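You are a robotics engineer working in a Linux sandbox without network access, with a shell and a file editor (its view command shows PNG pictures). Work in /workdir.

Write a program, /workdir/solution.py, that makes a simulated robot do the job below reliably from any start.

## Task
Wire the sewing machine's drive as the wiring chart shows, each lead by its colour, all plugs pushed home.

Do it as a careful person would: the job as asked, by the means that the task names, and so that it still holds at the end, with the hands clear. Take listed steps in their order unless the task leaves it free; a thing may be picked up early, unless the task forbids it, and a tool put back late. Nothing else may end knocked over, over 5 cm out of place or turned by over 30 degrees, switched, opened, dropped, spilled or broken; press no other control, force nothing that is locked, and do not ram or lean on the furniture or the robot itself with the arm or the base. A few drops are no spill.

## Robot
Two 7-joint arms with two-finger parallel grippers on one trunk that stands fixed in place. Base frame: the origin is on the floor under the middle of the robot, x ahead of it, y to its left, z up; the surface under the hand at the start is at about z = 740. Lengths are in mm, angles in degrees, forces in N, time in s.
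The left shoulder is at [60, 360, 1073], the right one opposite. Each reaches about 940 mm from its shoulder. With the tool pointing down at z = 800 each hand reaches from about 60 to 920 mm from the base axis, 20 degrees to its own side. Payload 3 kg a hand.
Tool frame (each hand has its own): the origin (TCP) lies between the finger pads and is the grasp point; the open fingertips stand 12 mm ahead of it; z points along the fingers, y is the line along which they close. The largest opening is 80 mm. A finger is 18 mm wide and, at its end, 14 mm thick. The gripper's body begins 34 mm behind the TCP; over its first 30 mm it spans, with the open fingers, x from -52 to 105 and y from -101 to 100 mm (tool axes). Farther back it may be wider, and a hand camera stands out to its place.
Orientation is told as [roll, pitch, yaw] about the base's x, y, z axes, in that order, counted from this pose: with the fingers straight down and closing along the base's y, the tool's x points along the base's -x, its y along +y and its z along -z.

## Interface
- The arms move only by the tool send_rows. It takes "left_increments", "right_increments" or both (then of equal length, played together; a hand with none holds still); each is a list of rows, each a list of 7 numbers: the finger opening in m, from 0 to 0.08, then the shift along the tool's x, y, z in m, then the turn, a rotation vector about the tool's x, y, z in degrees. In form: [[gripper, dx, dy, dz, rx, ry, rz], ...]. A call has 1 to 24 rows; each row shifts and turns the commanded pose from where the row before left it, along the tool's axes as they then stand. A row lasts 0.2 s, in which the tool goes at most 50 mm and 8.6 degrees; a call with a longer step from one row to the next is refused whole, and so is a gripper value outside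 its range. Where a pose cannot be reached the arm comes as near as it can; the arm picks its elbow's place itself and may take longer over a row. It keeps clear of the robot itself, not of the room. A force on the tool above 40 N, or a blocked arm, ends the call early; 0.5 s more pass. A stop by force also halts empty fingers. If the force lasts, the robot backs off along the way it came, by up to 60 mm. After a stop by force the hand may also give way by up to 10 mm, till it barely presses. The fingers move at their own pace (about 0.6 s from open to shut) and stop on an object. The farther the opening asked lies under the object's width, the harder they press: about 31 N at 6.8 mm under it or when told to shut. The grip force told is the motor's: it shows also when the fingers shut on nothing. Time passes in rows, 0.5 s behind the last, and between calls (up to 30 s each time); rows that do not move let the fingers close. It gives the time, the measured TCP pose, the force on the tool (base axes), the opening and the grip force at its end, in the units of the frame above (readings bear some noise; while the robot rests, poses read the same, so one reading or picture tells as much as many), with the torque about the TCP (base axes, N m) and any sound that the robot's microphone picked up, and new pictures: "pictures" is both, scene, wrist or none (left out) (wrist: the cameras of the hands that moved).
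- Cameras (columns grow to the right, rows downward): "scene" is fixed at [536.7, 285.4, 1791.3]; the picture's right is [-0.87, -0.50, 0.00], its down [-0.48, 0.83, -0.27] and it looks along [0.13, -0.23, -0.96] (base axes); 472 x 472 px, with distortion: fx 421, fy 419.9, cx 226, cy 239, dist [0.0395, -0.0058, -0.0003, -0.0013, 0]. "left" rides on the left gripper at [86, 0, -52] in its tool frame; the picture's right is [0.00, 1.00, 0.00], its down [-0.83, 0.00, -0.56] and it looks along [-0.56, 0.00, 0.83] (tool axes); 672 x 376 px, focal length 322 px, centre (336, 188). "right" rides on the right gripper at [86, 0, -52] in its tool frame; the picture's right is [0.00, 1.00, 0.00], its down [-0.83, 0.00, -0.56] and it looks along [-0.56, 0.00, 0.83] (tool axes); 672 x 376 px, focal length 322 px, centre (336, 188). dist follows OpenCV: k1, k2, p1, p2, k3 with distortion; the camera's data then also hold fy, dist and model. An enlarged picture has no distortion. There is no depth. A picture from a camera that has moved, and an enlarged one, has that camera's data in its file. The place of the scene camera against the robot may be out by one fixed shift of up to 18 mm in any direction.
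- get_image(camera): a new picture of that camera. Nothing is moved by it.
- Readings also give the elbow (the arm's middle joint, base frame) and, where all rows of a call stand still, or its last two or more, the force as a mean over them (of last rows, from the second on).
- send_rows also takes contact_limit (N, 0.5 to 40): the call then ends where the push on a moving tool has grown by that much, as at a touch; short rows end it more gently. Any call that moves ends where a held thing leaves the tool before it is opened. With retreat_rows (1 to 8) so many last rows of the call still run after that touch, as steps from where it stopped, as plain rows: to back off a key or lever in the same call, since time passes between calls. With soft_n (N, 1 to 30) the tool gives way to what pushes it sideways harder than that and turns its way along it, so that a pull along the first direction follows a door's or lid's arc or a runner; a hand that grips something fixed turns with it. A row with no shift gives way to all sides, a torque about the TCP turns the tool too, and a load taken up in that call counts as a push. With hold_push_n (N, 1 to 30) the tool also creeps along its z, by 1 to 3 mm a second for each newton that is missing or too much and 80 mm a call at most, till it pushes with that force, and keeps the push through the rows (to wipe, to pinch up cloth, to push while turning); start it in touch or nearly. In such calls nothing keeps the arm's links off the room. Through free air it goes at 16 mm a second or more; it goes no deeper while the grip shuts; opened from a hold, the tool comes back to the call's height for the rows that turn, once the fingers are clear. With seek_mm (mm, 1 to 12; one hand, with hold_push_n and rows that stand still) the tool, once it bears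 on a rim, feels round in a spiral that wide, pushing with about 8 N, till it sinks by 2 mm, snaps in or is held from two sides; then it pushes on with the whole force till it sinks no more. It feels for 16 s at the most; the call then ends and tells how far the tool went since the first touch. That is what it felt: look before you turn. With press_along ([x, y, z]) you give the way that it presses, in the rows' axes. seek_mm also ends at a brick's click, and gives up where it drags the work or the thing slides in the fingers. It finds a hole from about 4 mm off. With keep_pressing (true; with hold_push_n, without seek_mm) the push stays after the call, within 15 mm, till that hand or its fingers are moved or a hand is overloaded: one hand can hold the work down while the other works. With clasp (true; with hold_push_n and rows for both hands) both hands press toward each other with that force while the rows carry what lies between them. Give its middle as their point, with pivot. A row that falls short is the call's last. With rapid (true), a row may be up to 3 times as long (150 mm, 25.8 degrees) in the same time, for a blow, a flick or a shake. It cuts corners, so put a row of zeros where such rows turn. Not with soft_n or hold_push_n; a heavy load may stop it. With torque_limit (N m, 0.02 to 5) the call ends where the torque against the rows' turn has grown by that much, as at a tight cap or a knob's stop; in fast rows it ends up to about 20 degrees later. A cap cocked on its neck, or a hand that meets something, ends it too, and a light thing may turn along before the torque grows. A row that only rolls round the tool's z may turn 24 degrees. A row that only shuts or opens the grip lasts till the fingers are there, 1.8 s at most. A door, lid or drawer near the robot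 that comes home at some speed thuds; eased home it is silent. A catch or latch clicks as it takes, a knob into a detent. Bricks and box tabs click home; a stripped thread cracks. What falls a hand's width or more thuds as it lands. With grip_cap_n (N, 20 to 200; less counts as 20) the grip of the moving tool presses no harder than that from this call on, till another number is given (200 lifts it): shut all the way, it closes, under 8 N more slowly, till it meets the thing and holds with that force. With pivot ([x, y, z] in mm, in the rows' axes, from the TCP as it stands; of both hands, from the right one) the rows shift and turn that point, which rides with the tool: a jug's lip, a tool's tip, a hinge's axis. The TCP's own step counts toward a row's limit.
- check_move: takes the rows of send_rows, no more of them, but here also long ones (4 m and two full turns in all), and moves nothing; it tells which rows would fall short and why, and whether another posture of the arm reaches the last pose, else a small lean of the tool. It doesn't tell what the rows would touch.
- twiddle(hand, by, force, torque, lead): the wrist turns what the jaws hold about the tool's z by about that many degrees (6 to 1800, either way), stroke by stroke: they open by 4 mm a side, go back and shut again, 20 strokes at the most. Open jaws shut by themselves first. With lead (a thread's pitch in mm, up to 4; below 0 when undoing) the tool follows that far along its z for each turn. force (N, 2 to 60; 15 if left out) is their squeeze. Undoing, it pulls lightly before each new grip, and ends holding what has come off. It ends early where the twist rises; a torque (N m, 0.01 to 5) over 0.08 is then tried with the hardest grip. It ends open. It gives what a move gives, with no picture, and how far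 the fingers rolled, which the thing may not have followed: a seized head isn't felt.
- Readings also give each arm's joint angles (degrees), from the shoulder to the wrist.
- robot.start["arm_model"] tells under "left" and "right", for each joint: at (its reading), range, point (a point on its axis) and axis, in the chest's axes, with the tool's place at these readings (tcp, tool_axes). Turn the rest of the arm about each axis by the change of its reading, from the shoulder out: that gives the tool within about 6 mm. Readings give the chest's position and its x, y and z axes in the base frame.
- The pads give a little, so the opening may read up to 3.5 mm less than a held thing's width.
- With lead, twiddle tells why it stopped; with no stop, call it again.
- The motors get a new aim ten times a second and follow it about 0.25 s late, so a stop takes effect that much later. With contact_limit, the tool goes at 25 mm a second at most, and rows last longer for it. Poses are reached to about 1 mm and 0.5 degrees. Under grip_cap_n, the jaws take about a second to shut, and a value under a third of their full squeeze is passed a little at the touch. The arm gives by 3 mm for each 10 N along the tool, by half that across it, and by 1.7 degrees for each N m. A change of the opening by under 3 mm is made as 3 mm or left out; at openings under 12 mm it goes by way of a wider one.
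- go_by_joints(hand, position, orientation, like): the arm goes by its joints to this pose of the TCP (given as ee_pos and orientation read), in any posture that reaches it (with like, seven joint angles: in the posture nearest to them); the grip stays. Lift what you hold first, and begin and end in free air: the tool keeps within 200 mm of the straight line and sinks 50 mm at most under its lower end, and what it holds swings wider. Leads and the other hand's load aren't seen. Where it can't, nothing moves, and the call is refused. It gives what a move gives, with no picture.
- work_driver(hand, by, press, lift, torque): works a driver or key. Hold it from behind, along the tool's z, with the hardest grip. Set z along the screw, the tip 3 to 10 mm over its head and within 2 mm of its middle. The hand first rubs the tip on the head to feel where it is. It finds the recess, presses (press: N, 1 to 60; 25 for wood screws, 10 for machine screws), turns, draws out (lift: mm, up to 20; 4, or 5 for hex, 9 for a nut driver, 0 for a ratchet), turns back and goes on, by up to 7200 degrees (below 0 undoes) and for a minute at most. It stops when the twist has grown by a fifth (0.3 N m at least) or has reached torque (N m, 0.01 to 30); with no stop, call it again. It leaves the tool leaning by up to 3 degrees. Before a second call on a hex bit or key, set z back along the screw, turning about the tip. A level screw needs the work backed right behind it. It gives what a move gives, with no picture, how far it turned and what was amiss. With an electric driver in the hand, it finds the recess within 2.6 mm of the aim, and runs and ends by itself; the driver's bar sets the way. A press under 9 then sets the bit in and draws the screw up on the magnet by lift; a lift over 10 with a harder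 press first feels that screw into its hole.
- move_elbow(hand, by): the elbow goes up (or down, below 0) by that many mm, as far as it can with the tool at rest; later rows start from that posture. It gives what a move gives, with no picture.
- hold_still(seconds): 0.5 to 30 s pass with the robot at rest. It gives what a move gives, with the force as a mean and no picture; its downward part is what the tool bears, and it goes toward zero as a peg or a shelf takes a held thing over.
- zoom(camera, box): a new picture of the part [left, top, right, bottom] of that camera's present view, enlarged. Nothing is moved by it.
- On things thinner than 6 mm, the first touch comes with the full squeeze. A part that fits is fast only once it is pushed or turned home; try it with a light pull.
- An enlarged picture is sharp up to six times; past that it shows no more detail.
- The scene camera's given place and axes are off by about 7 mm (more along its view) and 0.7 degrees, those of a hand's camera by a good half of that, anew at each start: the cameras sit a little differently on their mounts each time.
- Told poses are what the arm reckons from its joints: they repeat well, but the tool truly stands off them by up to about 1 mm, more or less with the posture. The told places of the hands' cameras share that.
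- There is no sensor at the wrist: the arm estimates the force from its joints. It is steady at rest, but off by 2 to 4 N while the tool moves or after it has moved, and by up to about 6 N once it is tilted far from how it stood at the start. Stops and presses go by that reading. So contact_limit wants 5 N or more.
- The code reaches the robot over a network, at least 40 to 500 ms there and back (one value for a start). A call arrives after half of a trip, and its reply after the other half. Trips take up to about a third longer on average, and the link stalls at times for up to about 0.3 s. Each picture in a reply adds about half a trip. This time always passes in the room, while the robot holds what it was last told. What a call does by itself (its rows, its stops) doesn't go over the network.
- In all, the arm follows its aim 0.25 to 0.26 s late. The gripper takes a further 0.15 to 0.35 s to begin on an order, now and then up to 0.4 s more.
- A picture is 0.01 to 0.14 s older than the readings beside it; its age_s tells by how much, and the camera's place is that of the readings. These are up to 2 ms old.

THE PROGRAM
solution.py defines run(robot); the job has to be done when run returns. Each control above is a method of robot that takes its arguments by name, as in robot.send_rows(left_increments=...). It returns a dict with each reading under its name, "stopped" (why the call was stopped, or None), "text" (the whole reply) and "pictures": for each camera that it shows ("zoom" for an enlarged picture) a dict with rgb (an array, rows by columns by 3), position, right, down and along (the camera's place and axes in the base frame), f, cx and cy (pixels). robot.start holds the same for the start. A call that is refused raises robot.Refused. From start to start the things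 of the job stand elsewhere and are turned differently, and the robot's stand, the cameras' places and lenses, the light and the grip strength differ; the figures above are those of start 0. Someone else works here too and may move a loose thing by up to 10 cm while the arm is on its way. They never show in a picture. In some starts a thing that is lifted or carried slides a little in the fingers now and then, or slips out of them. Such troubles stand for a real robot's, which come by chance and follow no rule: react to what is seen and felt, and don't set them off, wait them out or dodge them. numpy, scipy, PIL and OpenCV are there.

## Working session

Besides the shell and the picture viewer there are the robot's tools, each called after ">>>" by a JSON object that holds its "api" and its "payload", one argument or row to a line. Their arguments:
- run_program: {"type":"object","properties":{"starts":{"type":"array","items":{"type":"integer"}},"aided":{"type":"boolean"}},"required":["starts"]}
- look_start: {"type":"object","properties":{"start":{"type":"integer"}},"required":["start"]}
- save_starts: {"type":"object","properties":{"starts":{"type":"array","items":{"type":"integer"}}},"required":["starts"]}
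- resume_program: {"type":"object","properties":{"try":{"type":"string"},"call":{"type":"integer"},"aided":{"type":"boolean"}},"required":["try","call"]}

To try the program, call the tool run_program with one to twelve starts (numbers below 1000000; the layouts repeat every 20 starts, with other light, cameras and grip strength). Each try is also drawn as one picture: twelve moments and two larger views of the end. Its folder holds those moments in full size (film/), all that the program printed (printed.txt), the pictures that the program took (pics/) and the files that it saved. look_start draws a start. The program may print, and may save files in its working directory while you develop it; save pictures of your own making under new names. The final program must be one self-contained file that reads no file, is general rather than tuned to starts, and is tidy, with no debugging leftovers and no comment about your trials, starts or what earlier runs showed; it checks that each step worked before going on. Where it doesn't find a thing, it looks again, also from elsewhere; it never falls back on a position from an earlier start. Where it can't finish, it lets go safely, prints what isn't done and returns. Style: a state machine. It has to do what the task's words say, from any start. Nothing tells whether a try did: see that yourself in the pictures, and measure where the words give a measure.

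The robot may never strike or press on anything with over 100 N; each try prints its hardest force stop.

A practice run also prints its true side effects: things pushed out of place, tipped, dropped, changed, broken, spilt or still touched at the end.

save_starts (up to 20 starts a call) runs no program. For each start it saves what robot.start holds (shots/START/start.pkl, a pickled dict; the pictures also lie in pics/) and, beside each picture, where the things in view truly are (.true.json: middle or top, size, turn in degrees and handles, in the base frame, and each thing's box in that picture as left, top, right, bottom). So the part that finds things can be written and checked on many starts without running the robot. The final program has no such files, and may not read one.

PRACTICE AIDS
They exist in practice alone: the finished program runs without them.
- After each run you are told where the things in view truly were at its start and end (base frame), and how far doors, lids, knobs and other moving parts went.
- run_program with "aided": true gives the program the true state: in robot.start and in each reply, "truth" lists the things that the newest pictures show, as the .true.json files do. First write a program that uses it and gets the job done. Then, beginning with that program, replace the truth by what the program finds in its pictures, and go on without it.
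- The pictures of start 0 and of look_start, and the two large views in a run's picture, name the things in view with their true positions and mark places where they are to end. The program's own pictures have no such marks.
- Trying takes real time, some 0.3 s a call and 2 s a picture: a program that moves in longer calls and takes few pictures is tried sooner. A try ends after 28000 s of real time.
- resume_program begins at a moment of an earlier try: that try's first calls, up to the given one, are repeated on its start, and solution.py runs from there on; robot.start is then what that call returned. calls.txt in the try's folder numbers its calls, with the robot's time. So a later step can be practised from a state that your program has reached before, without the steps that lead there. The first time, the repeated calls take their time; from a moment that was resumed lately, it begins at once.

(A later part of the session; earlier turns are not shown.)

```bash
cd /workdir && cat src/p5_plan.py; cat dev/dbg.py
```

```text
LEAN = 30.0
LEANS = (10.0, 22.0, LEAN)
HOLD_BACK = 9.0
CORD_REACH = 400.0
# At this distance from the units the hand has room to take a plug however it lies.
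FAR_ENOUGH = 105.0
# Nearer than this, a plug gets out of reach once others are seated over it.
TOO_NEAR = 80.0


def grasp_height(lean):
    """The TCP's height at which the fingertips just clear the table."""
    return TABLE + 0.5 + 12 * np.cos(np.radians(lean)) + 9 * np.sin(np.radians(lean))


@dataclass
class Grasp:
    """A way to take a plug. A hold from 'behind' suits its socket; one on its 'body' or 'cord' serves to move it.

    The fingers come down askew to the plug by skew. If a neighbour or a cord lies at their place, they come down
    run_in short of it, or beyond it if that is below 0, and push the thing away as they run along the plug.
    """
    plug: Plug
    hold: str
    x: float
    y: float
    yaw: float
    lean: float
    opening: float
    skew: float
    run_in: float
    cost: float

    def pose(self, back=0.0):
        return np.array([self.x, self.y, grasp_height(self.lean)]) - back * heading(self.yaw), tool_axes(self.yaw, self.lean)


def slack_loop(first, second):
    """Points along the loop in which a lead comes to lie between two sockets."""
    share = np.linspace(-1, 1, 60)[:, None]
    depth = 240 - np.linalg.norm(second - first) ** 2 / 1100
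    return (first + second) / 2 + share * (second - first) / 2 - (40 + depth * (1 - share ** 2)) * X


class Bench:
    """The table in front of the row of units, and the plugs that stand out of their sockets."""

    def __init__(self, middle):
        self.face, self.middle = middle[0], middle[1]
        self.area = np.array([[self.face - 288, self.middle - 428], [self.face - 8, self.middle + 445]])
        self.seated = {}
        self.failed = []

    def obstacles(self):
        """Boxes round the table, the units, the wall, the things to the left and the seated plugs."""
        return [TABLE_BOX,
                (np.array([self.face, -1e4, 0]), np.array([1e4, 1e4, TABLE + 180])),
                (np.array([self.face + 190, -1e4, 0]), np.array([1e4, 1e4, 1e4])),
                (np.array([self.face - 300, self.middle + 475, 0]), np.array([1e4, 1e4, TABLE + 240])),
                *[(socket - [45, 9, 100], socket + [0, 9, 8]) for socket in self.seated.values()]]

    def room(self, poses, lean, opening):
        """How far the hand stays from the obstacles when it is down at poses (x, y, yaw)."""
        axes = Rot.from_euler('yz', np.column_stack([-lean, poses[:, 2]]), degrees=True).as_matrix() @ FINGERS_DOWN
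        outlines = hand_outline(0) + opening[:, None, None] * (hand_outline(1) - hand_outline(0))
        points = np.column_stack([poses[:, :2], grasp_height(lean)])[:, None] + outlines @ axes.transpose(0, 2, 1)
        return clearance(points.astype(np.float32), self.obstacles()[1:]).min(1)


class Clutter:
    """What lies round one plug, as maps of the table with one cell for a millimetre."""

    def __init__(self, bench, view, maps, plugs, plug):
        self.bench, self.plug, self.corner = bench, plug, plug.middle[:2] - 300
        self.neighbours = [other for other in plugs if other is not plug]
        self.reserved = []
        self.cells = table_grid(self.corner, self.corner + 600, 1.0, CORD_HEIGHT)
        self.own, self.others = self.distances([plug]), self.distances(self.neighbours)
        seen = {colour: np.nan_to_num(view.sample(maps[colour], self.cells)) for colour in CHART}
        self.cord = trace_cord(view, maps[plug.colour], plug, 26)
        drawn = np.ones(self.own.shape, np.uint8)
        cv2.polylines(drawn, [np.round(self.cord[:, 1::-1] - self.corner[::-1]).astype(np.int32)], False, 0)
        self.off_cord = cv2.distanceTransform(drawn, cv2.DIST_L2, 3) - 2.5
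        seen[plug.colour] *= self.off_cord > 2
        for each in plugs:
            outline = np.zeros(view.rgb.shape[:2], np.float32)
            cv2.fillPoly(outline, [np.round(view.project(each.placed(each.contour(view)))).astype(np.int32)], 1)
            outline = np.nan_to_num(view.sample(cv2.dilate(outline, np.ones((7, 7))), self.cells))
            for colour in {each.colour, 'black', 'white'}:
                seen[colour] *= (1 - outline) * (each.distance(self.cells) > 3)
        self.cords = ramp(np.max(list(seen.values()), 0), 0.5, 0.9).astype(np.float32)

    def distances(self, plugs):
        return np.min([np.full(self.cells.shape[:2], 100, np.float32)] + [plug.distance(self.cells) for plug in plugs], 0)

    def under(self, chart, poses, ahead, aside):
        """A map's values at points given ahead of and aside from poses (x, y, yaw); each has one row for a pose."""
        cos, sin = np.cos(np.radians(poses[:, 2:3])), np.sin(np.radians(poses[:, 2:3]))
        cells = np.dstack([poses[:, 1:2] + ahead * sin + aside * cos, poses[:, 0:1] + ahead * cos - aside * sin])
        return np.nan_to_num(sample(chart, cells - self.corner[::-1]))

    def finger_room(self, chart, poses, opening):
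        """The least value of a map of distances under the open fingers."""
        ahead, out, side = grid(np.linspace(-10, 12, 9), [0, 4, 9, 14.5], [-1, 1]).T
        return self.under(chart, poses, ahead, side * (opening[:, None] / 2 + out)).min(1)

    def snag(self, poses, opening):
        """The cost of other cords under the fingers at poses (x, y, yaw), and of those caught between them."""
        ahead, out, side = grid(np.linspace(-6, 8, 6), np.linspace(1, 15, 6), [-1, 1]).T
        below = self.under(self.cords, poses, ahead, side * (opening[:, None] / 2 + out)).mean(1)
        ahead, across = grid(np.linspace(-10, 12, 7), np.linspace(-0.5, 0.5, 21)).T
        between = self.under(self.cords, poses, ahead, opening[:, None] * across).mean(1) * opening * 22
        return 3 * ramp(below, 0.01, 0.15) + 9 * ramp(between, 6, 45)

    def hindrance(self, poses, lean, opening, cost):
        """Adds the cost of bringing the hand down at poses (x, y, yaw); infinite where it would meet a hard thing."""
        finger_room = self.finger_room(self.others, poses, opening)
        ahead, out, side = grid(np.linspace(-10, 12, 7), np.linspace(0, 0.5, 5), [-1, 1]).T
        between = self.under(self.others, poses, ahead, side * opening[:, None] * out).min(1)
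        ahead, aside = grid(np.linspace(-125, -97, 6), np.linspace(-23, 23, 9)).T
        camera_room = np.where(lean > 26, self.under(self.others, poses, ahead, aside).min(1), 100)
        cost = cost + self.snag(poses, opening) + 3 * ramp(finger_room, 4, 0.5) ** 2 + 1.5 * ramp(camera_room, 8, 1)
        cost[(finger_room < 0.7) | (between < 0.5) | (camera_room < 1)] = np.inf
        for grasp in self.bench.failed:
            near = np.hypot(*(poses[:, :2] - grasp.pose(grasp.run_in)[0][:2]).T) < 10
            cost += 4 * (near & (np.abs(wrap(poses[:, 2] - grasp.yaw)) < 20))
        return self.cramped(poses, lean, opening, cost)

    def cramped(self, poses, lean, opening, cost):
        """Adds the cost of coming close to the units or to seated plugs."""
        left = cost < np.inf
        if left.any():
            room = self.bench.room(poses[left], lean[left], opening[left])
            cost[left] += np.where(room > 3, 2 * ramp(room, 10, 3), np.inf)
        return cost

    def ranked(self, hold, held, options, cost, own):
        """The grasps at held poses with options (ahead, aside, skew, lean, opening, run_in), the best first."""
        ahead, aside, skew, lean, opening, run_in = options.T
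        poses = moved(held + np.outer(skew, Z), ahead, aside)
        own_room = self.finger_room(own, poses, opening)
        cost = np.where(own_room > 0.7, cost + 3 * ramp(own_room, 4, 0.5) ** 2 + opening / 60 + np.abs(aside) / 8, np.inf)
        cost = self.hindrance(moved(poses, -run_in), lean, opening, cost)
        runs = run_in != 0
        if runs.any():
            pushed = 3 * ramp(self.finger_room(self.others, poses[runs], opening[runs]), 2, -6)
            swept = self.snag(poses[runs], opening[runs]) * np.where(run_in[runs] > 0, 0.5, 0.2)
            cost[runs] = self.cramped(poses[runs], lean[runs], opening[runs], cost[runs] + pushed + swept)
        return [Grasp(self.plug, hold, *poses[index], lean[index], opening[index], skew[index], run_in[index], cost[index])
                for index in np.argsort(cost)[:200] if cost[index] < np.inf]

    def grasps(self, hold):
        """The ways to take the plug with one kind of hold, the best first."""
        plug = self.plug
        if hold == 'behind':
            leans, snug = [LEAN] if plug.colour == 'blue' else [LEAN, 26], plug.width + np.array([6, 8, 12])
            options = np.vstack([
                grid([0], np.arange(-3, 3.1, 0.5), [-7.5, 0, 7.5], leans, snug, [0, 22, 34, -24, -46]),
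                grid([0, 1], np.arange(-8, 9, 2), np.arange(-45, 46, 7.5), leans, plug.width + np.arange(10, 40, 4), [0])])
            cost = options[:, 0] * 0.7 + np.abs(options[:, 2]) / 18 + (LEAN - options[:, 3]) / 2 + np.abs(options[:, 5]) / 14
            options[:, 0] = (options[:, 2] / (17 + 15 * options[:, 0])) ** 2 - HOLD_BACK
            return self.ranked(hold, plug.pose, options, cost, self.own)
        if hold == 'body':
            options = grid([-8, -4, 0], [-4, 0, 4], np.arange(-180, 180, 7.5), LEANS, np.arange(24, 73, 6), [0])
            cost = 2 + (wrap(2 * options[:, 2]) / 70) ** 2 + np.abs(options[:, 0] + 2) / 8 + (np.abs(options[:, 2]) > 90)
            return self.ranked(hold, plug.pose, options, cost, self.own)
        skews = np.arange(-180, 180, 15)
        options = grid(range(len(self.cord)), [-3], [0], skews[np.abs(wrap(2 * skews)) < 121], LEANS, [18, 26, 36, 48], [0])
        cost = 8 + options[:, 0] / 4 + (wrap(2 * options[:, 3]) / 70) ** 2
        return self.ranked(hold, self.cord[options[:, 0].astype(int)], options[:, 1:], cost, np.minimum(self.own, self.off_cord))

    def placings(self, grasp, hands, cost):
        """The grasp moved to those poses of the hand that are well inside the table's area, the best first."""
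        low, high = self.bench.area
        inside = np.all((hands[:, :2] > low + [15, 60]) & (hands[:, :2] < high - [0, 100]), 1)
        each = np.ones(len(hands))
        cost = self.hindrance(hands, grasp.lean * each, (self.plug.width + 9) * each, np.where(inside, cost, np.inf))
        return [replace(grasp, x=hands[index, 0], y=hands[index, 1], yaw=hands[index, 2], run_in=0, cost=cost[index])
                for index in np.argsort(cost)[:40] if cost[index] < np.inf]

    def tugs(self, grasp, anchors):
        """Where the hand may draw a held cord to, so that the plug follows onto the open table."""
        held, end = grasp.pose()[0][:2], self.plug.middle[:2]
        hands = grid(self.bench.face - np.arange(110, 260, 12), grasp.y + np.arange(-140, 141, 20), [grasp.yaw])
        tether, away = np.linalg.norm(held - end), hands[:, :2] - end
        drawn = end + away * np.maximum(0, 1 - tether / np.linalg.norm(away, axis=1))[:, None]
        cost = np.abs(self.bench.face - drawn[:, 0] - 140) / 12 + np.linalg.norm(hands[:, :2] - held, axis=1) / 60
        cost += 6 * ramp(np.linalg.norm(drawn - end, axis=1), 80, 30) - 2 * away @ (held - end) / np.linalg.norm(away, axis=1) / tether
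        for anchor in anchors:
            reach = max(np.linalg.norm(held - anchor[:2]), (CORD_REACH - tether) * bool(self.plug.match))
            cost[np.linalg.norm(hands[:, :2] - anchor[:2], axis=1) > reach] = np.inf
        return self.placings(grasp, hands, cost)

    def spots(self, grasp, squared, anchors):
        """Where the hand may lay the held plug down so that it can be taken from behind, the best first.

        If the plug is squared, the fingers have turned it into line as they shut.
        """
        plug, bench = self.plug, self.bench
        laid = grid(bench.face - np.arange(90, 230, 9), plug.y + np.arange(-120, 121, 15), plug.yaw + np.arange(-105, 106, 15))
        shift, swing = laid[:, :2] - plug.middle[:2], laid[:, 2] - plug.yaw
        sprung = laid - (laid - plug.pose) * [0.15, 0.15, 0.8]
        ahead, aside = grid(np.linspace(-30, 26, 15), [-8, 0, 8]).T
        taken = np.minimum(self.others, self.distances(self.reserved) - 10)
        plug_room = np.minimum(*(self.under(taken, poses, ahead, aside).min(1) for poses in (laid, sprung)))
        cost = 8 * self.under(self.cords, laid, ahead, aside).mean(1) + 6 * ramp(plug_room, 18, 6)
        cost += np.hypot(*shift.T) / 40 + np.abs(shift @ heading(plug.yaw)[:2]) / 50 + np.abs(swing) / 30
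        cost += 4 * ramp(np.hypot(*shift.T), 25, 12)
        for other in self.neighbours:
            if other.colour == plug.colour and np.linalg.norm(other.middle - plug.middle) < 90:
                across = heading(plug.yaw + 90)[:2]
                cost += 6 * ((laid[:, :2] - other.middle[:2]) @ across * ((plug.middle - other.middle)[:2] @ across) < 0)
        held_yaw = plug.yaw + squared * wrap(2 * grasp.skew) / 2
        offset = grasp.pose()[0] - plug.middle
        hands = moved(laid, offset @ heading(held_yaw), offset @ heading(held_yaw + 90)) + (grasp.yaw - held_yaw) * Z
        for anchor in anchors:
            cost[np.hypot(*(laid[:, :2] - anchor[:2]).T) > CORD_REACH] = np.inf
        cost[plug_room < 3] = np.inf
        each = np.ones(len(laid))
        cost = np.min([self.hindrance(moved(sprung + skew * Z, -HOLD_BACK), LEAN * each, (plug.width + 10) * each, cost + abs(skew) / 40)
                       for skew in (-35, 0, 35)], 0)
        return self.placings(grasp, hands, cost)




import pickle, time, builtins, traceback
np.set_printoptions(precision=1, suppress=True, linewidth=200)
_log = open('log.txt', 'w'); _n = [0]; _T = [0.0]; _job = [None]; _state = ['']; _calls = [0]
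def log(*a): builtins.print('%6.1f c%d' % (_T[0], _calls[0]), *a, file=_log, flush=True)
def print(*a): log('PRINT', *a)
def _plug(p): return p and '%s(%.1f %.1f %.0f m%.2f)' % (p.colour, p.x, p.y, p.yaw, p.match)
def _g(g): return g and '%s %s (%.0f %.0f %.0f) sk%.0f ln%.0f op%.0f%s c%.1f' % (_plug(g.plug), g.hold.upper(), g.x, g.y, g.yaw, g.skew, g.lean, g.opening, ' RUN%d' % g.run_in if g.run_in else '', g.cost)
class _Robot:
    def __init__(s, r): s.r = r; s.start = r.start; s.Refused = r.Refused; s.truth = None
    def __getattr__(s, name):
        def call(**kw):
            try: rep = getattr(s.r, name)(**kw)
            except s.Refused as e: _calls[0] += 1; log('   REFUSED', name, e); raise
            _calls[0] += 1
            _T[0] = rep.get('t', _T[0]); s.truth = rep.get('truth')
            h = kw.get('hand') or ('left' if 'left_increments' in kw else 'right')
            if name == 'check_move' and 'short' in rep['text']: log('    SHORT', rep['text'][:200])
            if h + '_ee_pos' in rep:
                opt = {k: v for k, v in kw.items() if k in ('contact_limit', 'hold_push_n', 'seek_mm', 'seconds')}
                extra = [l for l in rep['text'].split('\n') if l and not l.startswith(('t:', 'left_', 'right_', 'chest', 'stops so far')) and 'joints allow' not in l]
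                extra = [l.replace('the force on the tool changed by as much as was asked', 'touch').split('; the commanded')[0].replace('(the readings are from after the stop)', '').replace(' hand)', ')') for l in extra]
                log('   ', name[:4], h[0], opt or '', rep[h + '_ee_pos'], rep[h + '_orientation'], 'F', rep[h + '_ft_force'], *(('T', rep[h + '_ft_torque']) if rep['stopped'] else ()), 'w', rep[h + '_grip_width'], rep[h + '_finger_force'], 'J', np.round(rep[h + '_joint angles']).astype(int), '|'.join(extra)[:400])
            return rep
        return call
def keep(name, view, **extra):
    _n[0] += 1
    j = _job[0]
    d = dict(view.__dict__, truth=j.robot.truth, tcp=j.hand.tcp, tool=j.hand.axes, width=j.hand.width, sockets=j.sockets.get(j.hand), seated=dict(j.bench.seated) if j.bench else {}, socket=j.socket,
             plug=j.grasp and dict(j.grasp.plug.__dict__), hand=j.hand.name, mount=j.hand.mount, call=_calls[0], **extra)
    pickle.dump(d, open('%03d_%s.pkl' % (_n[0], name), 'wb')); log('    pic %03d_%s' % (_n[0], name))
_look = Hand.look
def _look2(self, *a, **k):
    v = _look(self, *a, **k); keep(_state[0], v); return v
Hand.look = _look2
EXTRA_AFTER = ()
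_gaps = Job.gaps
def _gaps2(self):
    g = _gaps(self)
    if _state[0] == 'check': log('  NOTE gaps', ' '.join('%s:%.1f%s' % (k[:3], v, '(%+.1f)' % (v - self.home_gaps[k]) if abs(v - self.home_gaps.get(k, v)) > 1.2 else '') for k, v in g.items()))
    return g
Job.gaps = _gaps2
def _wrap(name):
    f = getattr(Job, name)
    def g(self):
        _state[0] = name; log('STATE', name, self.hand.name); t = time.process_time(); c0 = _calls[0]; z0 = self.hand.tcp[2] - TABLE
        r = f(self)
        if name == 'shed': log('  NOTE SHED c%d' % c0)
        if name == 'choose':
            log('  plugs', *[_plug(p) for p in self.plugs or []])
            log('  grasp', _g(self.grasp) + ' %s' % self.socket if r.__name__ == 'approach' else '-> ' + r.__name__, 'cpu %.1f' % (time.process_time() - t))
        if name in ('move_aside', 'take_back'): log('  NOTE spot', _g(self.grasp).split(') ', 1)[1], 'w', self.hand.width)
        if name == 'survey': log('  sockets', self.sockets[self.hand], self.hand.mount)
        if name == 'take': log('  NOTE took w %.1f dz %.1f' % (self.hand.width, self.hand.tcp[2] - self.grasp.pose()[0][2]), r.__name__)
        if name == 'touch_face': log('  NOTE face hold %.1f' % (self.sockets[self.hand][self.socket][0] - self.touch[0] - TIP_LENGTHS[self.grasp.plug.kind] - BODY_END), r.__name__)
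        if name in ('enter', 'push_home'): log('  NOTE', name, 'n%d' % (_calls[0] - c0), self.hand.tcp - self.touch, 'snap' * ('snap' in self.hand.heard))
        if name == 'push_from_behind': log('  NOTE behind', self.hand.tcp - self.sockets[self.hand][self.socket], 'snap' * ('snap' in self.hand.heard))
        if name == 'unhook': log('  NOTE UNHOOK c%d z%d' % (c0, z0))
        if name == 'topple': log('  NOTE topple', r.__name__)
        if name in EXTRA_AFTER: _state[0] = 'after_' + name; self.hand.look()
        return r
    g.__name__ = name; setattr(Job, name, g)
for _s in ('change_hands survey look approach take move_aside put_down rise carry touch_face enter push_home take_back push_from_behind reach_behind check recover finish topple unhook straddle choose shed').split():
    if hasattr(Job, _s): _wrap(_s)
def run(robot):
    pickle.dump({k: robot.start[k] for k in ('arm_model', 'chest position')}, open('model.pk', 'wb'))
    j = _job[0] = Job(_Robot(robot))
    try: j.run()
    except Exception: log(traceback.format_exc()); raise
    builtins.print('END t=%d' % _T[0], 'vacant', [n for c in CHART for n in j.vacant(c)], 'tries', sum(j.tries[c] for c in CHART), 'troubles', j.troubles)
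```

```bash
cd /workdir && sed -n 1,280p src/p6_job.py
```

```text
HOVER = 60.0
# A plug isn't home if it seems to stand this far out of its socket, or this much farther than when it had just gone in.
PROUD, CREPT = 2.5, 1.7
# Places of the camera before the units' faces, out from the control unit's middle and over the table, with the lean.
OUTLOOKS = [(185, 150, 370, -21), (170, 20, 290, -16), (170, 290, 290, -16), (290, 150, 300, 0)]
# Places of the camera for a first sight of the units: ahead of the robot and out to the hand's side.
STANDPOINTS = [(330, 60), (380, 0), (290, 130), (420, 90)]
COLOURS = {name: colour for colour, (_, *names) in CHART.items() for name in names}


@dataclass
class Plan:
    """What to do next: a grasp, and the socket for the plug, or None if it is only to be moved."""
    cost: float
    clutter: Clutter
    grasp: Grasp
    socket: str


class Job:
    """The state machine. Each state is a method that does one step, checks it and returns the next state."""

    def __init__(self, robot):
        self.robot = robot
        self.hand, self.other = Hand(robot, 'right'), Hand(robot, 'left')
        self.bench = None
        self.sockets = {}
        self.checked, self.stuck, self.not_snapped = set(), set(), set()
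        self.troubles = self.misses = 0
        self.tries = Counter()
        self.home_gaps, self.has_seated = {}, False
        self.overview = self.maps = self.plugs = None
        self.clutter = self.grasp = self.socket = self.touch = None

    def run(self):
        state = self.survey
        while state is not None:
            try:
                state = state()
            except (Trouble, self.robot.Refused) as trouble:
                print(f'{state.__name__}: {trouble}')
                self.troubles += 1
                state = self.recover if self.troubles < 30 else self.finish

    def vacant(self, colour):
        """The sockets that a lead has still to go into."""
        return [name for name in CHART[colour][1:] if not self.bench or name not in self.bench.seated]

    def leads(self, hand):
        return [colour for colour, (_, _, unit) in CHART.items() if unit in UNIT_SOCKETS[hand.side]]

    def to_wire(self, hand):
        return [colour for colour in self.leads(hand) if self.vacant(colour) and self.tries[colour] < 16 and hand not in self.stuck]

    def change_hands(self):
        """Gives the turn to the other hand if it has work, so that both sides are wired from the units outward."""
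        hands = [self.other, self.hand]
        busy = [hand for hand in hands if self.to_wire(hand)] or [hand for hand in hands[::-1] if hand not in self.checked]
        if not busy:
            return self.finish
        if busy[0] is self.other:
            self.hand.park()
            self.hand, self.other = hands
        self.misses, self.has_seated = 0, False
        if self.hand not in self.sockets:
            return self.survey
        return self.look if self.to_wire(self.hand) else self.check

    def survey(self):
        """Finds the sockets on this hand's side, and how its camera sits."""
        hand = self.hand
        ahead, out = STANDPOINTS[self.tries[hand] % len(STANDPOINTS)]
        self.tries[hand] += 1
        hand.aim_camera(np.array([ahead, out * hand.side, TABLE + 200]), 0, 25)
        wide = hand.look()
        shift, _ = camera_shift(wide)
        middle, match = find_control_unit(wide.remounted(np.r_[shift, 0, 0, 0]))
        if match < 0.3:
            raise Trouble('the control unit is not seen')
        hand.bench = self.bench or Bench(middle)
        close = []
        for aside in (60, 210, 340):
            hand.aim_camera(middle + [-170, aside * hand.side, 55], 0, 30)
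            close.append(hand.look())
        self.sockets[hand], hand.mount = locate_sockets(wide, close, shift, middle, hand.side)
        if self.bench is None:
            self.bench = hand.bench = Bench(np.mean([self.sockets[hand][number] for number in '123456'], 0))
        return self.look

    def look_down(self, outlook):
        """Takes a picture of the table from above, if the camera can get to that place."""
        before, out, height, lean = outlook
        try:
            self.hand.aim_camera(np.array([self.bench.face - before, self.bench.middle + out * self.hand.side, TABLE + height]), 0, lean)
        except Trouble:
            return False
        self.overview = self.hand.look()
        self.maps = colour_maps(self.overview, self.bench.area)
        return True

    def look(self):
        """Finds the loose plugs from above."""
        if 'pop' in self.hand.heard or any(not self.tries[name] for name in self.not_snapped):
            return self.check
        if not self.to_wire(self.hand):
            return self.change_hands
        if not self.look_down(OUTLOOKS[self.misses]):
            return self.look_elsewhere
        self.plugs = [plug for colour in filter(self.vacant, CHART) for plug in self.loose_plugs(colour)]
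        if self.misses:
            return self.choose
        self.home_gaps = self.gaps() | self.home_gaps
        return self.follow_cords

    def look_elsewhere(self):
        self.misses += 1
        if self.misses < len(OUTLOOKS):
            return self.look
        self.stuck.add(self.hand)
        return self.change_hands

    def follow_cords(self):
        """Seeks each missing plug at the end of its cord. A cord that rises out of sight from its socket hangs on the hand."""
        for colour in self.to_wire(self.hand):
            ends = [plug for plug in self.plugs if plug.colour == colour]
            ends += [Plug(colour, x - BODY_END, y, 0.0, seated=True) for x, y, _ in self.anchors(colour)]
            if len(ends) == 1:
                cord = trace_cord(self.overview, self.maps[colour], ends[0], 70)
                if len(cord) > 12:
                    self.plugs.append(plug_at_end(self.overview, self.maps, colour, cord))
                elif ends[0].seated and self.tries['shed', colour] < 3:
                    self.tries['shed', colour] += 1
                    return self.shed
        return self.choose

    def shed(self):
        """Tips the hand steeply to all sides over the table, so that a lead that hangs on it slides off."""
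        hand = self.hand
        point = np.array([self.bench.face - 170, self.bench.middle + 190 * hand.side, TABLE + 125])
        hand.travel(point + 60 * Z, tool_axes(0, 20))
        for lean, tilt in (65, 0), (25, 55), (25, 0), (25, -55), (25, 0):
            hand.line(point, turn(X, np.radians(tilt))[0] @ tool_axes(0, lean), contact_limit=15)
        return self.rise

    def choose(self):
        """Chooses a plug, with the way to take it."""
        plan = self.best_plan()
        if plan is None:
            return self.look_elsewhere
        if self.can_wait(plan):
            return self.change_hands
        self.clutter, self.grasp, self.socket, self.misses = plan.clutter, plan.grasp, plan.socket, 0
        return self.approach

    def can_wait(self, plan):
        """Whether the other hand should have a turn before this plug goes into the control unit."""
        waits = self.has_seated and self.to_wire(self.other) and self.bench.face - plan.grasp.plug.x > TOO_NEAR
        return waits and plan.socket and plan.socket.isdigit()

    def anchors(self, colour):
        """The sockets in which a lead is seated."""
        return [self.bench.seated[name] for name in CHART[colour][1:] if name in self.bench.seated]

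    def loose_plugs(self, colour):
        """The plugs of a lead that the overview shows on the table."""
        def is_loose(plug):
            pixel = self.overview.project(plug.middle)
            apart = all(np.linalg.norm(self.overview.project(socket - 20 * X) - pixel) > 18 for socket in self.anchors(colour))
            return apart and plug.placed(20 * X[None])[0, 0] < self.bench.face and plug.match > 0.45 - 0.06 * self.misses

        return list(filter(is_loose, find_plugs(self.overview, self.maps, self.bench.area, colour)))[:len(self.vacant(colour))]

    def tasks(self):
        """The loose plugs on this hand's side, each with its rank and the socket that leaves its cord uncrossed.

        First each lead goes into its other unit, from the outermost inward, which keeps the cords off the loose plugs.
        Then they go into the control unit: those nearest to it first, and late if their loop would cover a loose plug.
        """
        sockets = self.sockets[self.hand]
        for colour in self.to_wire(self.hand):
            _, number, unit = CHART[colour]
            pair = [plug for plug in self.plugs if plug.colour == colour]
            names = sorted(self.vacant(colour), key=lambda name: sockets[name][1])
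            ahead = sum(heading(plug.yaw) for plug in pair)
            for plug, name in zip(sorted(pair, key=lambda plug: np.cross(ahead, plug.middle)[2]), names):
                if len(names) == 2:
                    rank = 40 - 20 * UNIT_SOCKETS[self.hand.side].index(unit) + 80 * (name == number) + 45 * (len(pair) < 2)
                elif self.bench.face - plug.x < TOO_NEAR and name == number and self.other not in self.sockets:
                    rank, name = 50, None
                else:
                    loop = slack_loop(sockets[number], sockets[unit])
                    covered = sum(ramp(other.distance(loop).min(), 30, 8) for other in self.plugs if other is not plug)
                    rank = 55 + 30 * ramp(self.bench.face - plug.x, 60, 110) + (self.bench.face - plug.x) / 50 + 4 * covered
                yield rank if plug.match else min(rank, 45), plug, name

    def best_plan(self):
        best = None
        for rank, plug, socket in sorted(self.tasks(), key=lambda task: task[0]):
            if best and rank > best.cost:
                break
            plan = self.plan(plug, socket)
            if not (plan and plan.socket):
                plan = self.make_room(plug) or plan
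            if plan and (not best or rank + plan.cost < best.cost):
                best = replace(plan, cost=rank + plan.cost)
        return best

    def plan(self, plug, socket):
        """The best way to take a plug that the arm can reach; it keeps its socket only if it is held from behind."""
        clutter, best = Clutter(self.bench, self.overview, self.maps, self.plugs, plug), None
        for hold in ('behind', 'body', 'cord') if plug.match else ('cord',):
            grasp = next((grasp for grasp in clutter.grasps(hold)[::8] if self.hand.ease(*grasp.pose()) < 6), None)
            if grasp is not None:
                cost = grasp.cost + (4 if socket and hold != 'behind' else 0)
                if best is None or cost < best.cost:
                    best = Plan(cost, clutter, grasp, socket if hold == 'behind' else None)
                if grasp.cost < 5:
                    break
        return best

    def make_room(self, plug):
        """A plan to move away the plug that hems one near the units in, if there is one."""
        face = self.bench.face
        if face - plug.x > FAR_ENOUGH or self.tries[plug.colour] > 4:
            return None
        places = [plug, replace(plug, x=face - FAR_ENOUGH)]
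        for other in sorted(self.plugs, key=lambda other: -other.x):
            gaps = [other.distance(place.placed(place.body())).min() for place in places]
            if other.x < plug.x and (gaps[0] < 24 or gaps[1] < 8):
                plan = self.plan(other, None)
                if plan:
                    plan.clutter.reserved = places
                    return replace(plan, cost=plan.cost + 6)
        return None

    def above(self, grasp):
        """A pose over a grasp that keeps well off the units."""
        point, axes = grasp.pose(grasp.run_in)
        room = self.bench.face - (point + hand_outline(grasp.opening) @ axes.T)[:, 0].max()
        return point + HOVER * Z - max(0, 20 - room) * X, axes

    def approach(self):
        """Looks from close by whether the chosen plug still lies there, and centres the grasp on it."""
        hand, grasp, plug = self.hand, self.grasp, self.grasp.plug
        seen_before = any(np.linalg.norm(earlier.plug.pose - plug.pose) < 5 for earlier in self.bench.failed)
        self.bench.failed.append(grasp)
        self.checked, self.stuck = set(), set()
        self.tries[plug.colour] += 1
        point, axes = self.above(grasp)
        hand.travel(point + 50 * Z, axes, onward=grasp.pose()[0])
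        hand.opening = 1
        hand.line(point, axes, step=12)
        if grasp.hold != 'cord':
            view = hand.look()
            closer = fit_plug(view, colour_maps(view, plug.middle[:2] + [[-90], [90]]), plug)
            across = heading(grasp.yaw + 90)
            off = (closer.middle - plug.middle) @ across
            if closer.match > 0.3 and abs(off) < 4:
                self.grasp = replace(grasp, x=grasp.x + 0.7 * off * across[0], y=grasp.y + 0.7 * off * across[1])
            elif not seen_before:
                raise Trouble(f'the {plug.colour} plug is not where it was seen')
        return self.straddle

    def lower(self, point):
        """Comes straight down to a point, or to just over what is in the way, and tells how far off it stopped."""
        hand = self.hand
        if hand.tcp[2] > point[2] + 48:
            hand.feel(point + 45 * Z)
        hand.line(point, step=3, contact_limit=8)
        short = np.linalg.norm(hand.tcp - point)
        if hand.stopped:
            hand.shift(0.8 * Z)
        return short

    def straddle(self):
        """Opens the fingers only just above the plug, so that no cord that hangs there gets between them."""
        grasp = self.grasp
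        self.hand.feel(grasp.pose(grasp.run_in)[0] + (BODY_SIZES[grasp.plug.kind][1] + 5) * Z)
        self.hand.grip(grasp.opening)
        return self.take
```

```bash
cd /workdir && sed -n 280,540p src/p6_job.py
```

```text
        return self.take

    def take(self):
        """Lowers the fingers round the plug and shuts them."""
        hand, grasp, plug = self.hand, self.grasp, self.grasp.plug
        over = 3.5 if grasp.run_in < 0 else 0
        short = over + self.lower(grasp.pose(grasp.run_in)[0] + over * Z)
        if grasp.run_in and short < 7:
            hand.line(grasp.pose()[0] + max(0.5, short) * Z, step=3, contact_limit=8)
            short = self.lower(grasp.pose()[0])
        if short > 4.5:
            raise Trouble(f'the fingers met something at the {plug.colour} plug')
        hand.shut(plug.width if grasp.hold != 'cord' else 8)
        if hand.width < 1.0:
            raise Trouble(f'the fingers missed the {plug.colour} plug')
        if self.socket and self.held_squarely():
            return self.carry
        on_its_side = plug.kind == 'flat' and abs(hand.width - BODY_SIZES['flat'][1] + 0.5) < 1.0
        return self.topple if self.socket and on_its_side and self.tries['topple', plug.colour] < 6 else self.move_aside

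    def topple(self):
        """Lifts a flat plug that lies on its side, rolls it past its balance and lets it go."""
        hand, grasp = self.hand, self.grasp
        self.tries['topple', grasp.plug.colour] += 1
        roll = turn(heading(grasp.yaw), np.radians(50) * (-1) ** self.tries['topple', grasp.plug.colour])[0]
        point = np.r_[self.bench.face - np.clip(self.bench.face - hand.tcp[0], 130, 200), hand.tcp[1], TABLE + 66]
        axes = roll @ tool_axes(grasp.yaw, 15)
        if clearance(point + hand_outline(40) @ axes.T, self.bench.obstacles()).min() < 3 or hand.ease(point, axes) > 8:
            return self.move_aside
        hand.feel(point)
        hand.line(point, axes, contact_limit=20)
        hand.grip(40)
        hand.line(point + 20 * Z, grasp.pose()[1], contact_limit=20)
        return self.rise

    def held_squarely(self):
        return abs(self.hand.width - self.grasp.plug.width + 0.9) < 1.4

    def new_place(self):
        """The grasp, moved to where the plug is best laid down."""
        hand, grasp, anchors = self.hand, self.grasp, self.anchors(self.grasp.plug.colour)
        if hand.width < 7:
            spots = self.clutter.tugs(grasp, anchors)
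        else:
            spots = self.clutter.spots(grasp, hand.width < grasp.plug.width + 2, anchors)
        spots.append(replace(grasp, x=max(grasp.x - 40, self.bench.face - 200), run_in=0))
        return next((spot for spot in spots if hand.ease(*spot.pose()) < 6), replace(grasp, run_in=0))

    def move_aside(self):
        """Takes the plug, just above the table, to where the hand has room to take it from behind."""
        hand, self.grasp = self.hand, self.new_place()
        point, axes = self.grasp.pose()
        lift = 10 if np.linalg.norm(point - hand.tcp) < 60 else 22
        hand.feel(hand.aim[0] + lift * Z)
        hand.feel(point + lift * Z, axes)
        return self.put_down

    def put_down(self):
        """Lays the held plug on the table and lets it go."""
        self.lower(self.grasp.pose()[0] + 0.5 * Z)
        self.hand.grip(min(80, self.hand.width + 9))
        return self.rise

    def rise(self):
        """Takes the empty hand up slowly and stands its fingers upright, so that a cord that has caught there slides off."""
        hand = self.hand
        yaw = np.degrees(np.arctan2(-hand.axes[0, 1], hand.axes[1, 1]))
        try:
            if hand.tcp[2] < TABLE + 70:
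                hand.feel(hand.aim[0] + [-3, 0, 36])
            hand.opening = 40
            clear = np.r_[min(hand.tcp[0], self.bench.face - 125), hand.tcp[1], hand.tcp[2] + 20]
            hand.feel(clear, tool_axes(yaw, 0))
            hand.feel(np.r_[clear[:2], TABLE + 240])
        except Trouble:
            return self.unhook
        self.socket = None
        return self.look

    def unhook(self):
        """Slackens the cord that holds the hand down, and swings the fingers to all sides to shed it."""
        hand = self.hand
        self.tries['unhook'] += 1
        if self.tries['unhook'] > 16:
            return self.finish
        aside = (-40, 0, 40, -90)[self.tries['unhook'] % 4] * hand.side
        hand.grip((70, 40, 20)[self.tries['unhook'] % 3])
        low = np.r_[min(hand.tcp[0], self.bench.face - 115), hand.tcp[1] + aside, max(hand.tcp[2] - 60, TABLE + 75)]
        for yaw, lean, tilt in (0, 0, 0), (30, -10, 20), (-30, -10, -20), (0, -20, 0):
            hand.line(low, turn(heading(yaw), np.radians(tilt))[0] @ tool_axes(yaw, lean), step=6, contact_limit=8)
        hand.shift(40 * Z, step=6, contact_limit=8)
        return self.rise

    def before_socket(self):
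        """Where the TCP stands with the held plug's tip 12 mm in front of its socket."""
        plug = self.grasp.plug
        back = HOLD_BACK + BODY_END + TIP_LENGTHS[plug.kind] + 12
        return self.sockets[self.hand][self.socket] + [-back, 0, self.touch[2] - plug.middle[2]]

    def carry(self):
        """Brings the plug in front of its socket, turning it well away from the units, and higher if its cord has caught."""
        hand, face = self.hand, self.bench.face
        self.touch, height = hand.tcp, (25, 110, 25, 170)[self.tries['carry', self.socket] % 4]
        self.tries['carry', self.socket] += 1
        before, axes = self.before_socket() + 8 * Z, tool_axes(0, self.grasp.lean)
        hand.feel(hand.aim[0] + [-3, 0, 40])
        hand.feel(np.r_[min(hand.tcp[0], face - 140), hand.tcp[1], before[2] + height])
        hand.feel(before + [-35, 0, height], axes)
        if height > 25:
            hand.feel(before + [-35, 0, 25])
        with suppress(Trouble):
            hand.travel(*hand.aim, slack=35, onward=before + [25, 0, -8])
        hand.feel(before + [-3, 0, 14])
        hand.feel(before)
        if not self.held_squarely():
            raise Trouble(f'the {self.grasp.plug.colour} plug has slipped')
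        return self.touch_face

    def touch_face(self):
        """Touches the unit just above the socket, which tells how far the tip stands out of the fingers."""
        hand, before = self.hand, self.before_socket()
        hand.push(5, speed=1.0)
        touched, self.touch = bool(hand.stopped), np.r_[hand.tcp[0], before[1:]]
        if not touched or self.bench.face - hand.tcp[0] < TIP_LENGTHS[self.grasp.plug.kind] + 15:
            return self.take_back
        hand.shift(-5 * X)
        hand.line(self.touch - 5 * X, step=4)
        hand.shift(2.5 * X)
        hand.rest = hand.force
        return self.enter

    def depth(self):
        return self.hand.tcp[0] - self.touch[0]

    def enter(self):
        """Brings the tip into the socket, feeling round for it if it bears on the rim."""
        hand = self.hand
        hand.heard.discard('snap')
        hand.push(8, speed=0.8)
        if self.depth() > 1.8:
            return self.push_home if self.depth() < 17 else self.take_back
        hand.seek(14)
        enough = 4.2 if self.tries['carry', self.socket] % 3 else 1.8
        return self.push_home if enough < self.depth() < 17 else self.take_back

    def push_home(self):
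        """Presses the plug home, and lets it go."""
        hand = self.hand
        hand.press(28, self.bench.face - 17)
        hand.grip(self.grasp.plug.width + 6)
        self.bench.seated[self.socket] = self.sockets[hand][self.socket]
        self.bench.failed.clear()
        self.has_seated = True
        return self.rise if 'snap' in hand.heard else self.push_from_behind

    def take_back(self):
        """Draws a plug that will not go in away from its socket, to lay it down and take it anew."""
        hand, self.grasp = self.hand, self.new_place()
        point, axes = self.grasp.pose()
        hand.shift(-15 * X, step=4)
        hand.feel(hand.aim[0] + [-30, 0, 30])
        hand.feel(np.r_[min(point[0], self.bench.face - 140), point[1], hand.aim[0][2]], axes)
        hand.feel(*self.above(self.grasp))
        self.socket = None
        return self.put_down

    def push_from_behind(self):
        """Pushes on the back of the plug's body, with the fingers either side of its sleeve."""
        hand, axes = self.hand, tool_axes(0, LEAN)
        home = self.sockets[hand][self.socket] + [-2 * BODY_END - 13.8, 0, 5]
        hand.feel(home - 11 * X, axes)
        hand.grip(8.5)
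        hand.shift(2 * X)
        hand.rest = hand.force
        hand.press(32, home[0] + 4)
        hand.grip(20)
        if 'snap' in hand.heard:
            self.not_snapped.discard(self.socket)
        elif not self.tries[self.socket]:
            self.not_snapped.add(self.socket)
        return self.rise

    def gaps(self):
        """How far each plug that the overview shows in a socket on this hand's side seems to stand proud."""
        sockets = self.sockets[self.hand]
        plugs = {name: fit_seated(self.overview, self.maps, COLOURS[name], sockets[name]) for name in self.own_seated()}
        return {name: sockets[name][0] - BODY_END - plug.x for name, plug in plugs.items() if plug.match > 0.25}

    def own_seated(self):
        return [name for name in self.bench.seated if COLOURS[name] in self.leads(self.hand)]

    def check(self):
        """Looks, from several places if in doubt, whether the plugs on this hand's side are there and still sit home."""
        self.hand.heard.discard('pop')
        gaps, crept = dict.fromkeys(self.own_seated(), np.inf), set()
        for outlook in OUTLOOKS[:3]:
            if any(gap > PROUD for gap in gaps.values()) and self.look_down(outlook):
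                for name, gap in self.gaps().items():
                    gaps[name] = min(gaps[name], gap)
                    if outlook is OUTLOOKS[0] and gap > self.home_gaps.get(name, gap) + CREPT:
                        crept.add(name)
        for name, gap in gaps.items():
            if gap == np.inf:
                del self.bench.seated[name]
                self.not_snapped.discard(name)
        for name, gap in gaps.items():
            if gap < np.inf and (gap > PROUD or name in crept | self.not_snapped) and self.tries[name] < 2:
                self.tries[name] += 1
                self.socket = name
                return self.reach_behind
        self.checked.add(self.hand)
        return self.look

    def reach_behind(self):
        """Comes down behind a plug that stands proud, with the fingers either side of its cord."""
        hand = self.hand
        hand.travel(self.sockets[hand][self.socket] + [-56, 0, 60], tool_axes(0, LEAN))
        hand.grip(24)
        hand.heard.discard('snap')
        return self.push_from_behind

    def let_go(self):
        """Lays down whatever is held."""
        hand = self.hand
        self.socket = None
        if hand.opening == 0 and hand.width > 1:
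            hand.line(np.r_[min(hand.tcp[0], self.bench.face - 110), hand.aim[0][1:]], step=5, contact_limit=8)
            hand.line(np.r_[hand.aim[0][:2], TABLE + 17], step=5, contact_limit=8)
        if hand.opening < 12:
            hand.grip(min(80, hand.width + 9))

    def recover(self):
        """Gets the hand empty and clear after a step has failed."""
        if self.hand not in self.sockets:
            return self.survey
        self.let_go()
        if self.hand.tcp[2] < TABLE + 230:
            return self.rise
        self.hand.line(np.r_[self.bench.face - 200, self.hand.tcp[1], TABLE + 290], step=20, contact_limit=10)
        return self.look

    def finish(self):
        """Leaves the hand empty and clear, and tells what is not done."""
        try:
            self.let_go()
            self.hand.shift(max(0, TABLE + 240 - self.hand.tcp[2]) * Z, contact_limit=15)
            self.hand.park()
        except (Trouble, self.robot.Refused) as trouble:
            print(f'finish: {trouble}')
        for colour in CHART:
            for name in self.vacant(colour):
                print(f'not done: the {colour} lead is not in the socket {name}')
        for name in self.not_snapped:
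            print(f'not done: the plug in the socket {name} has not snapped home')


def run(robot):
    Job(robot).run()
```

```bash
cd /workdir && cp -r src v/src030 && nproc
```

```text
2
```

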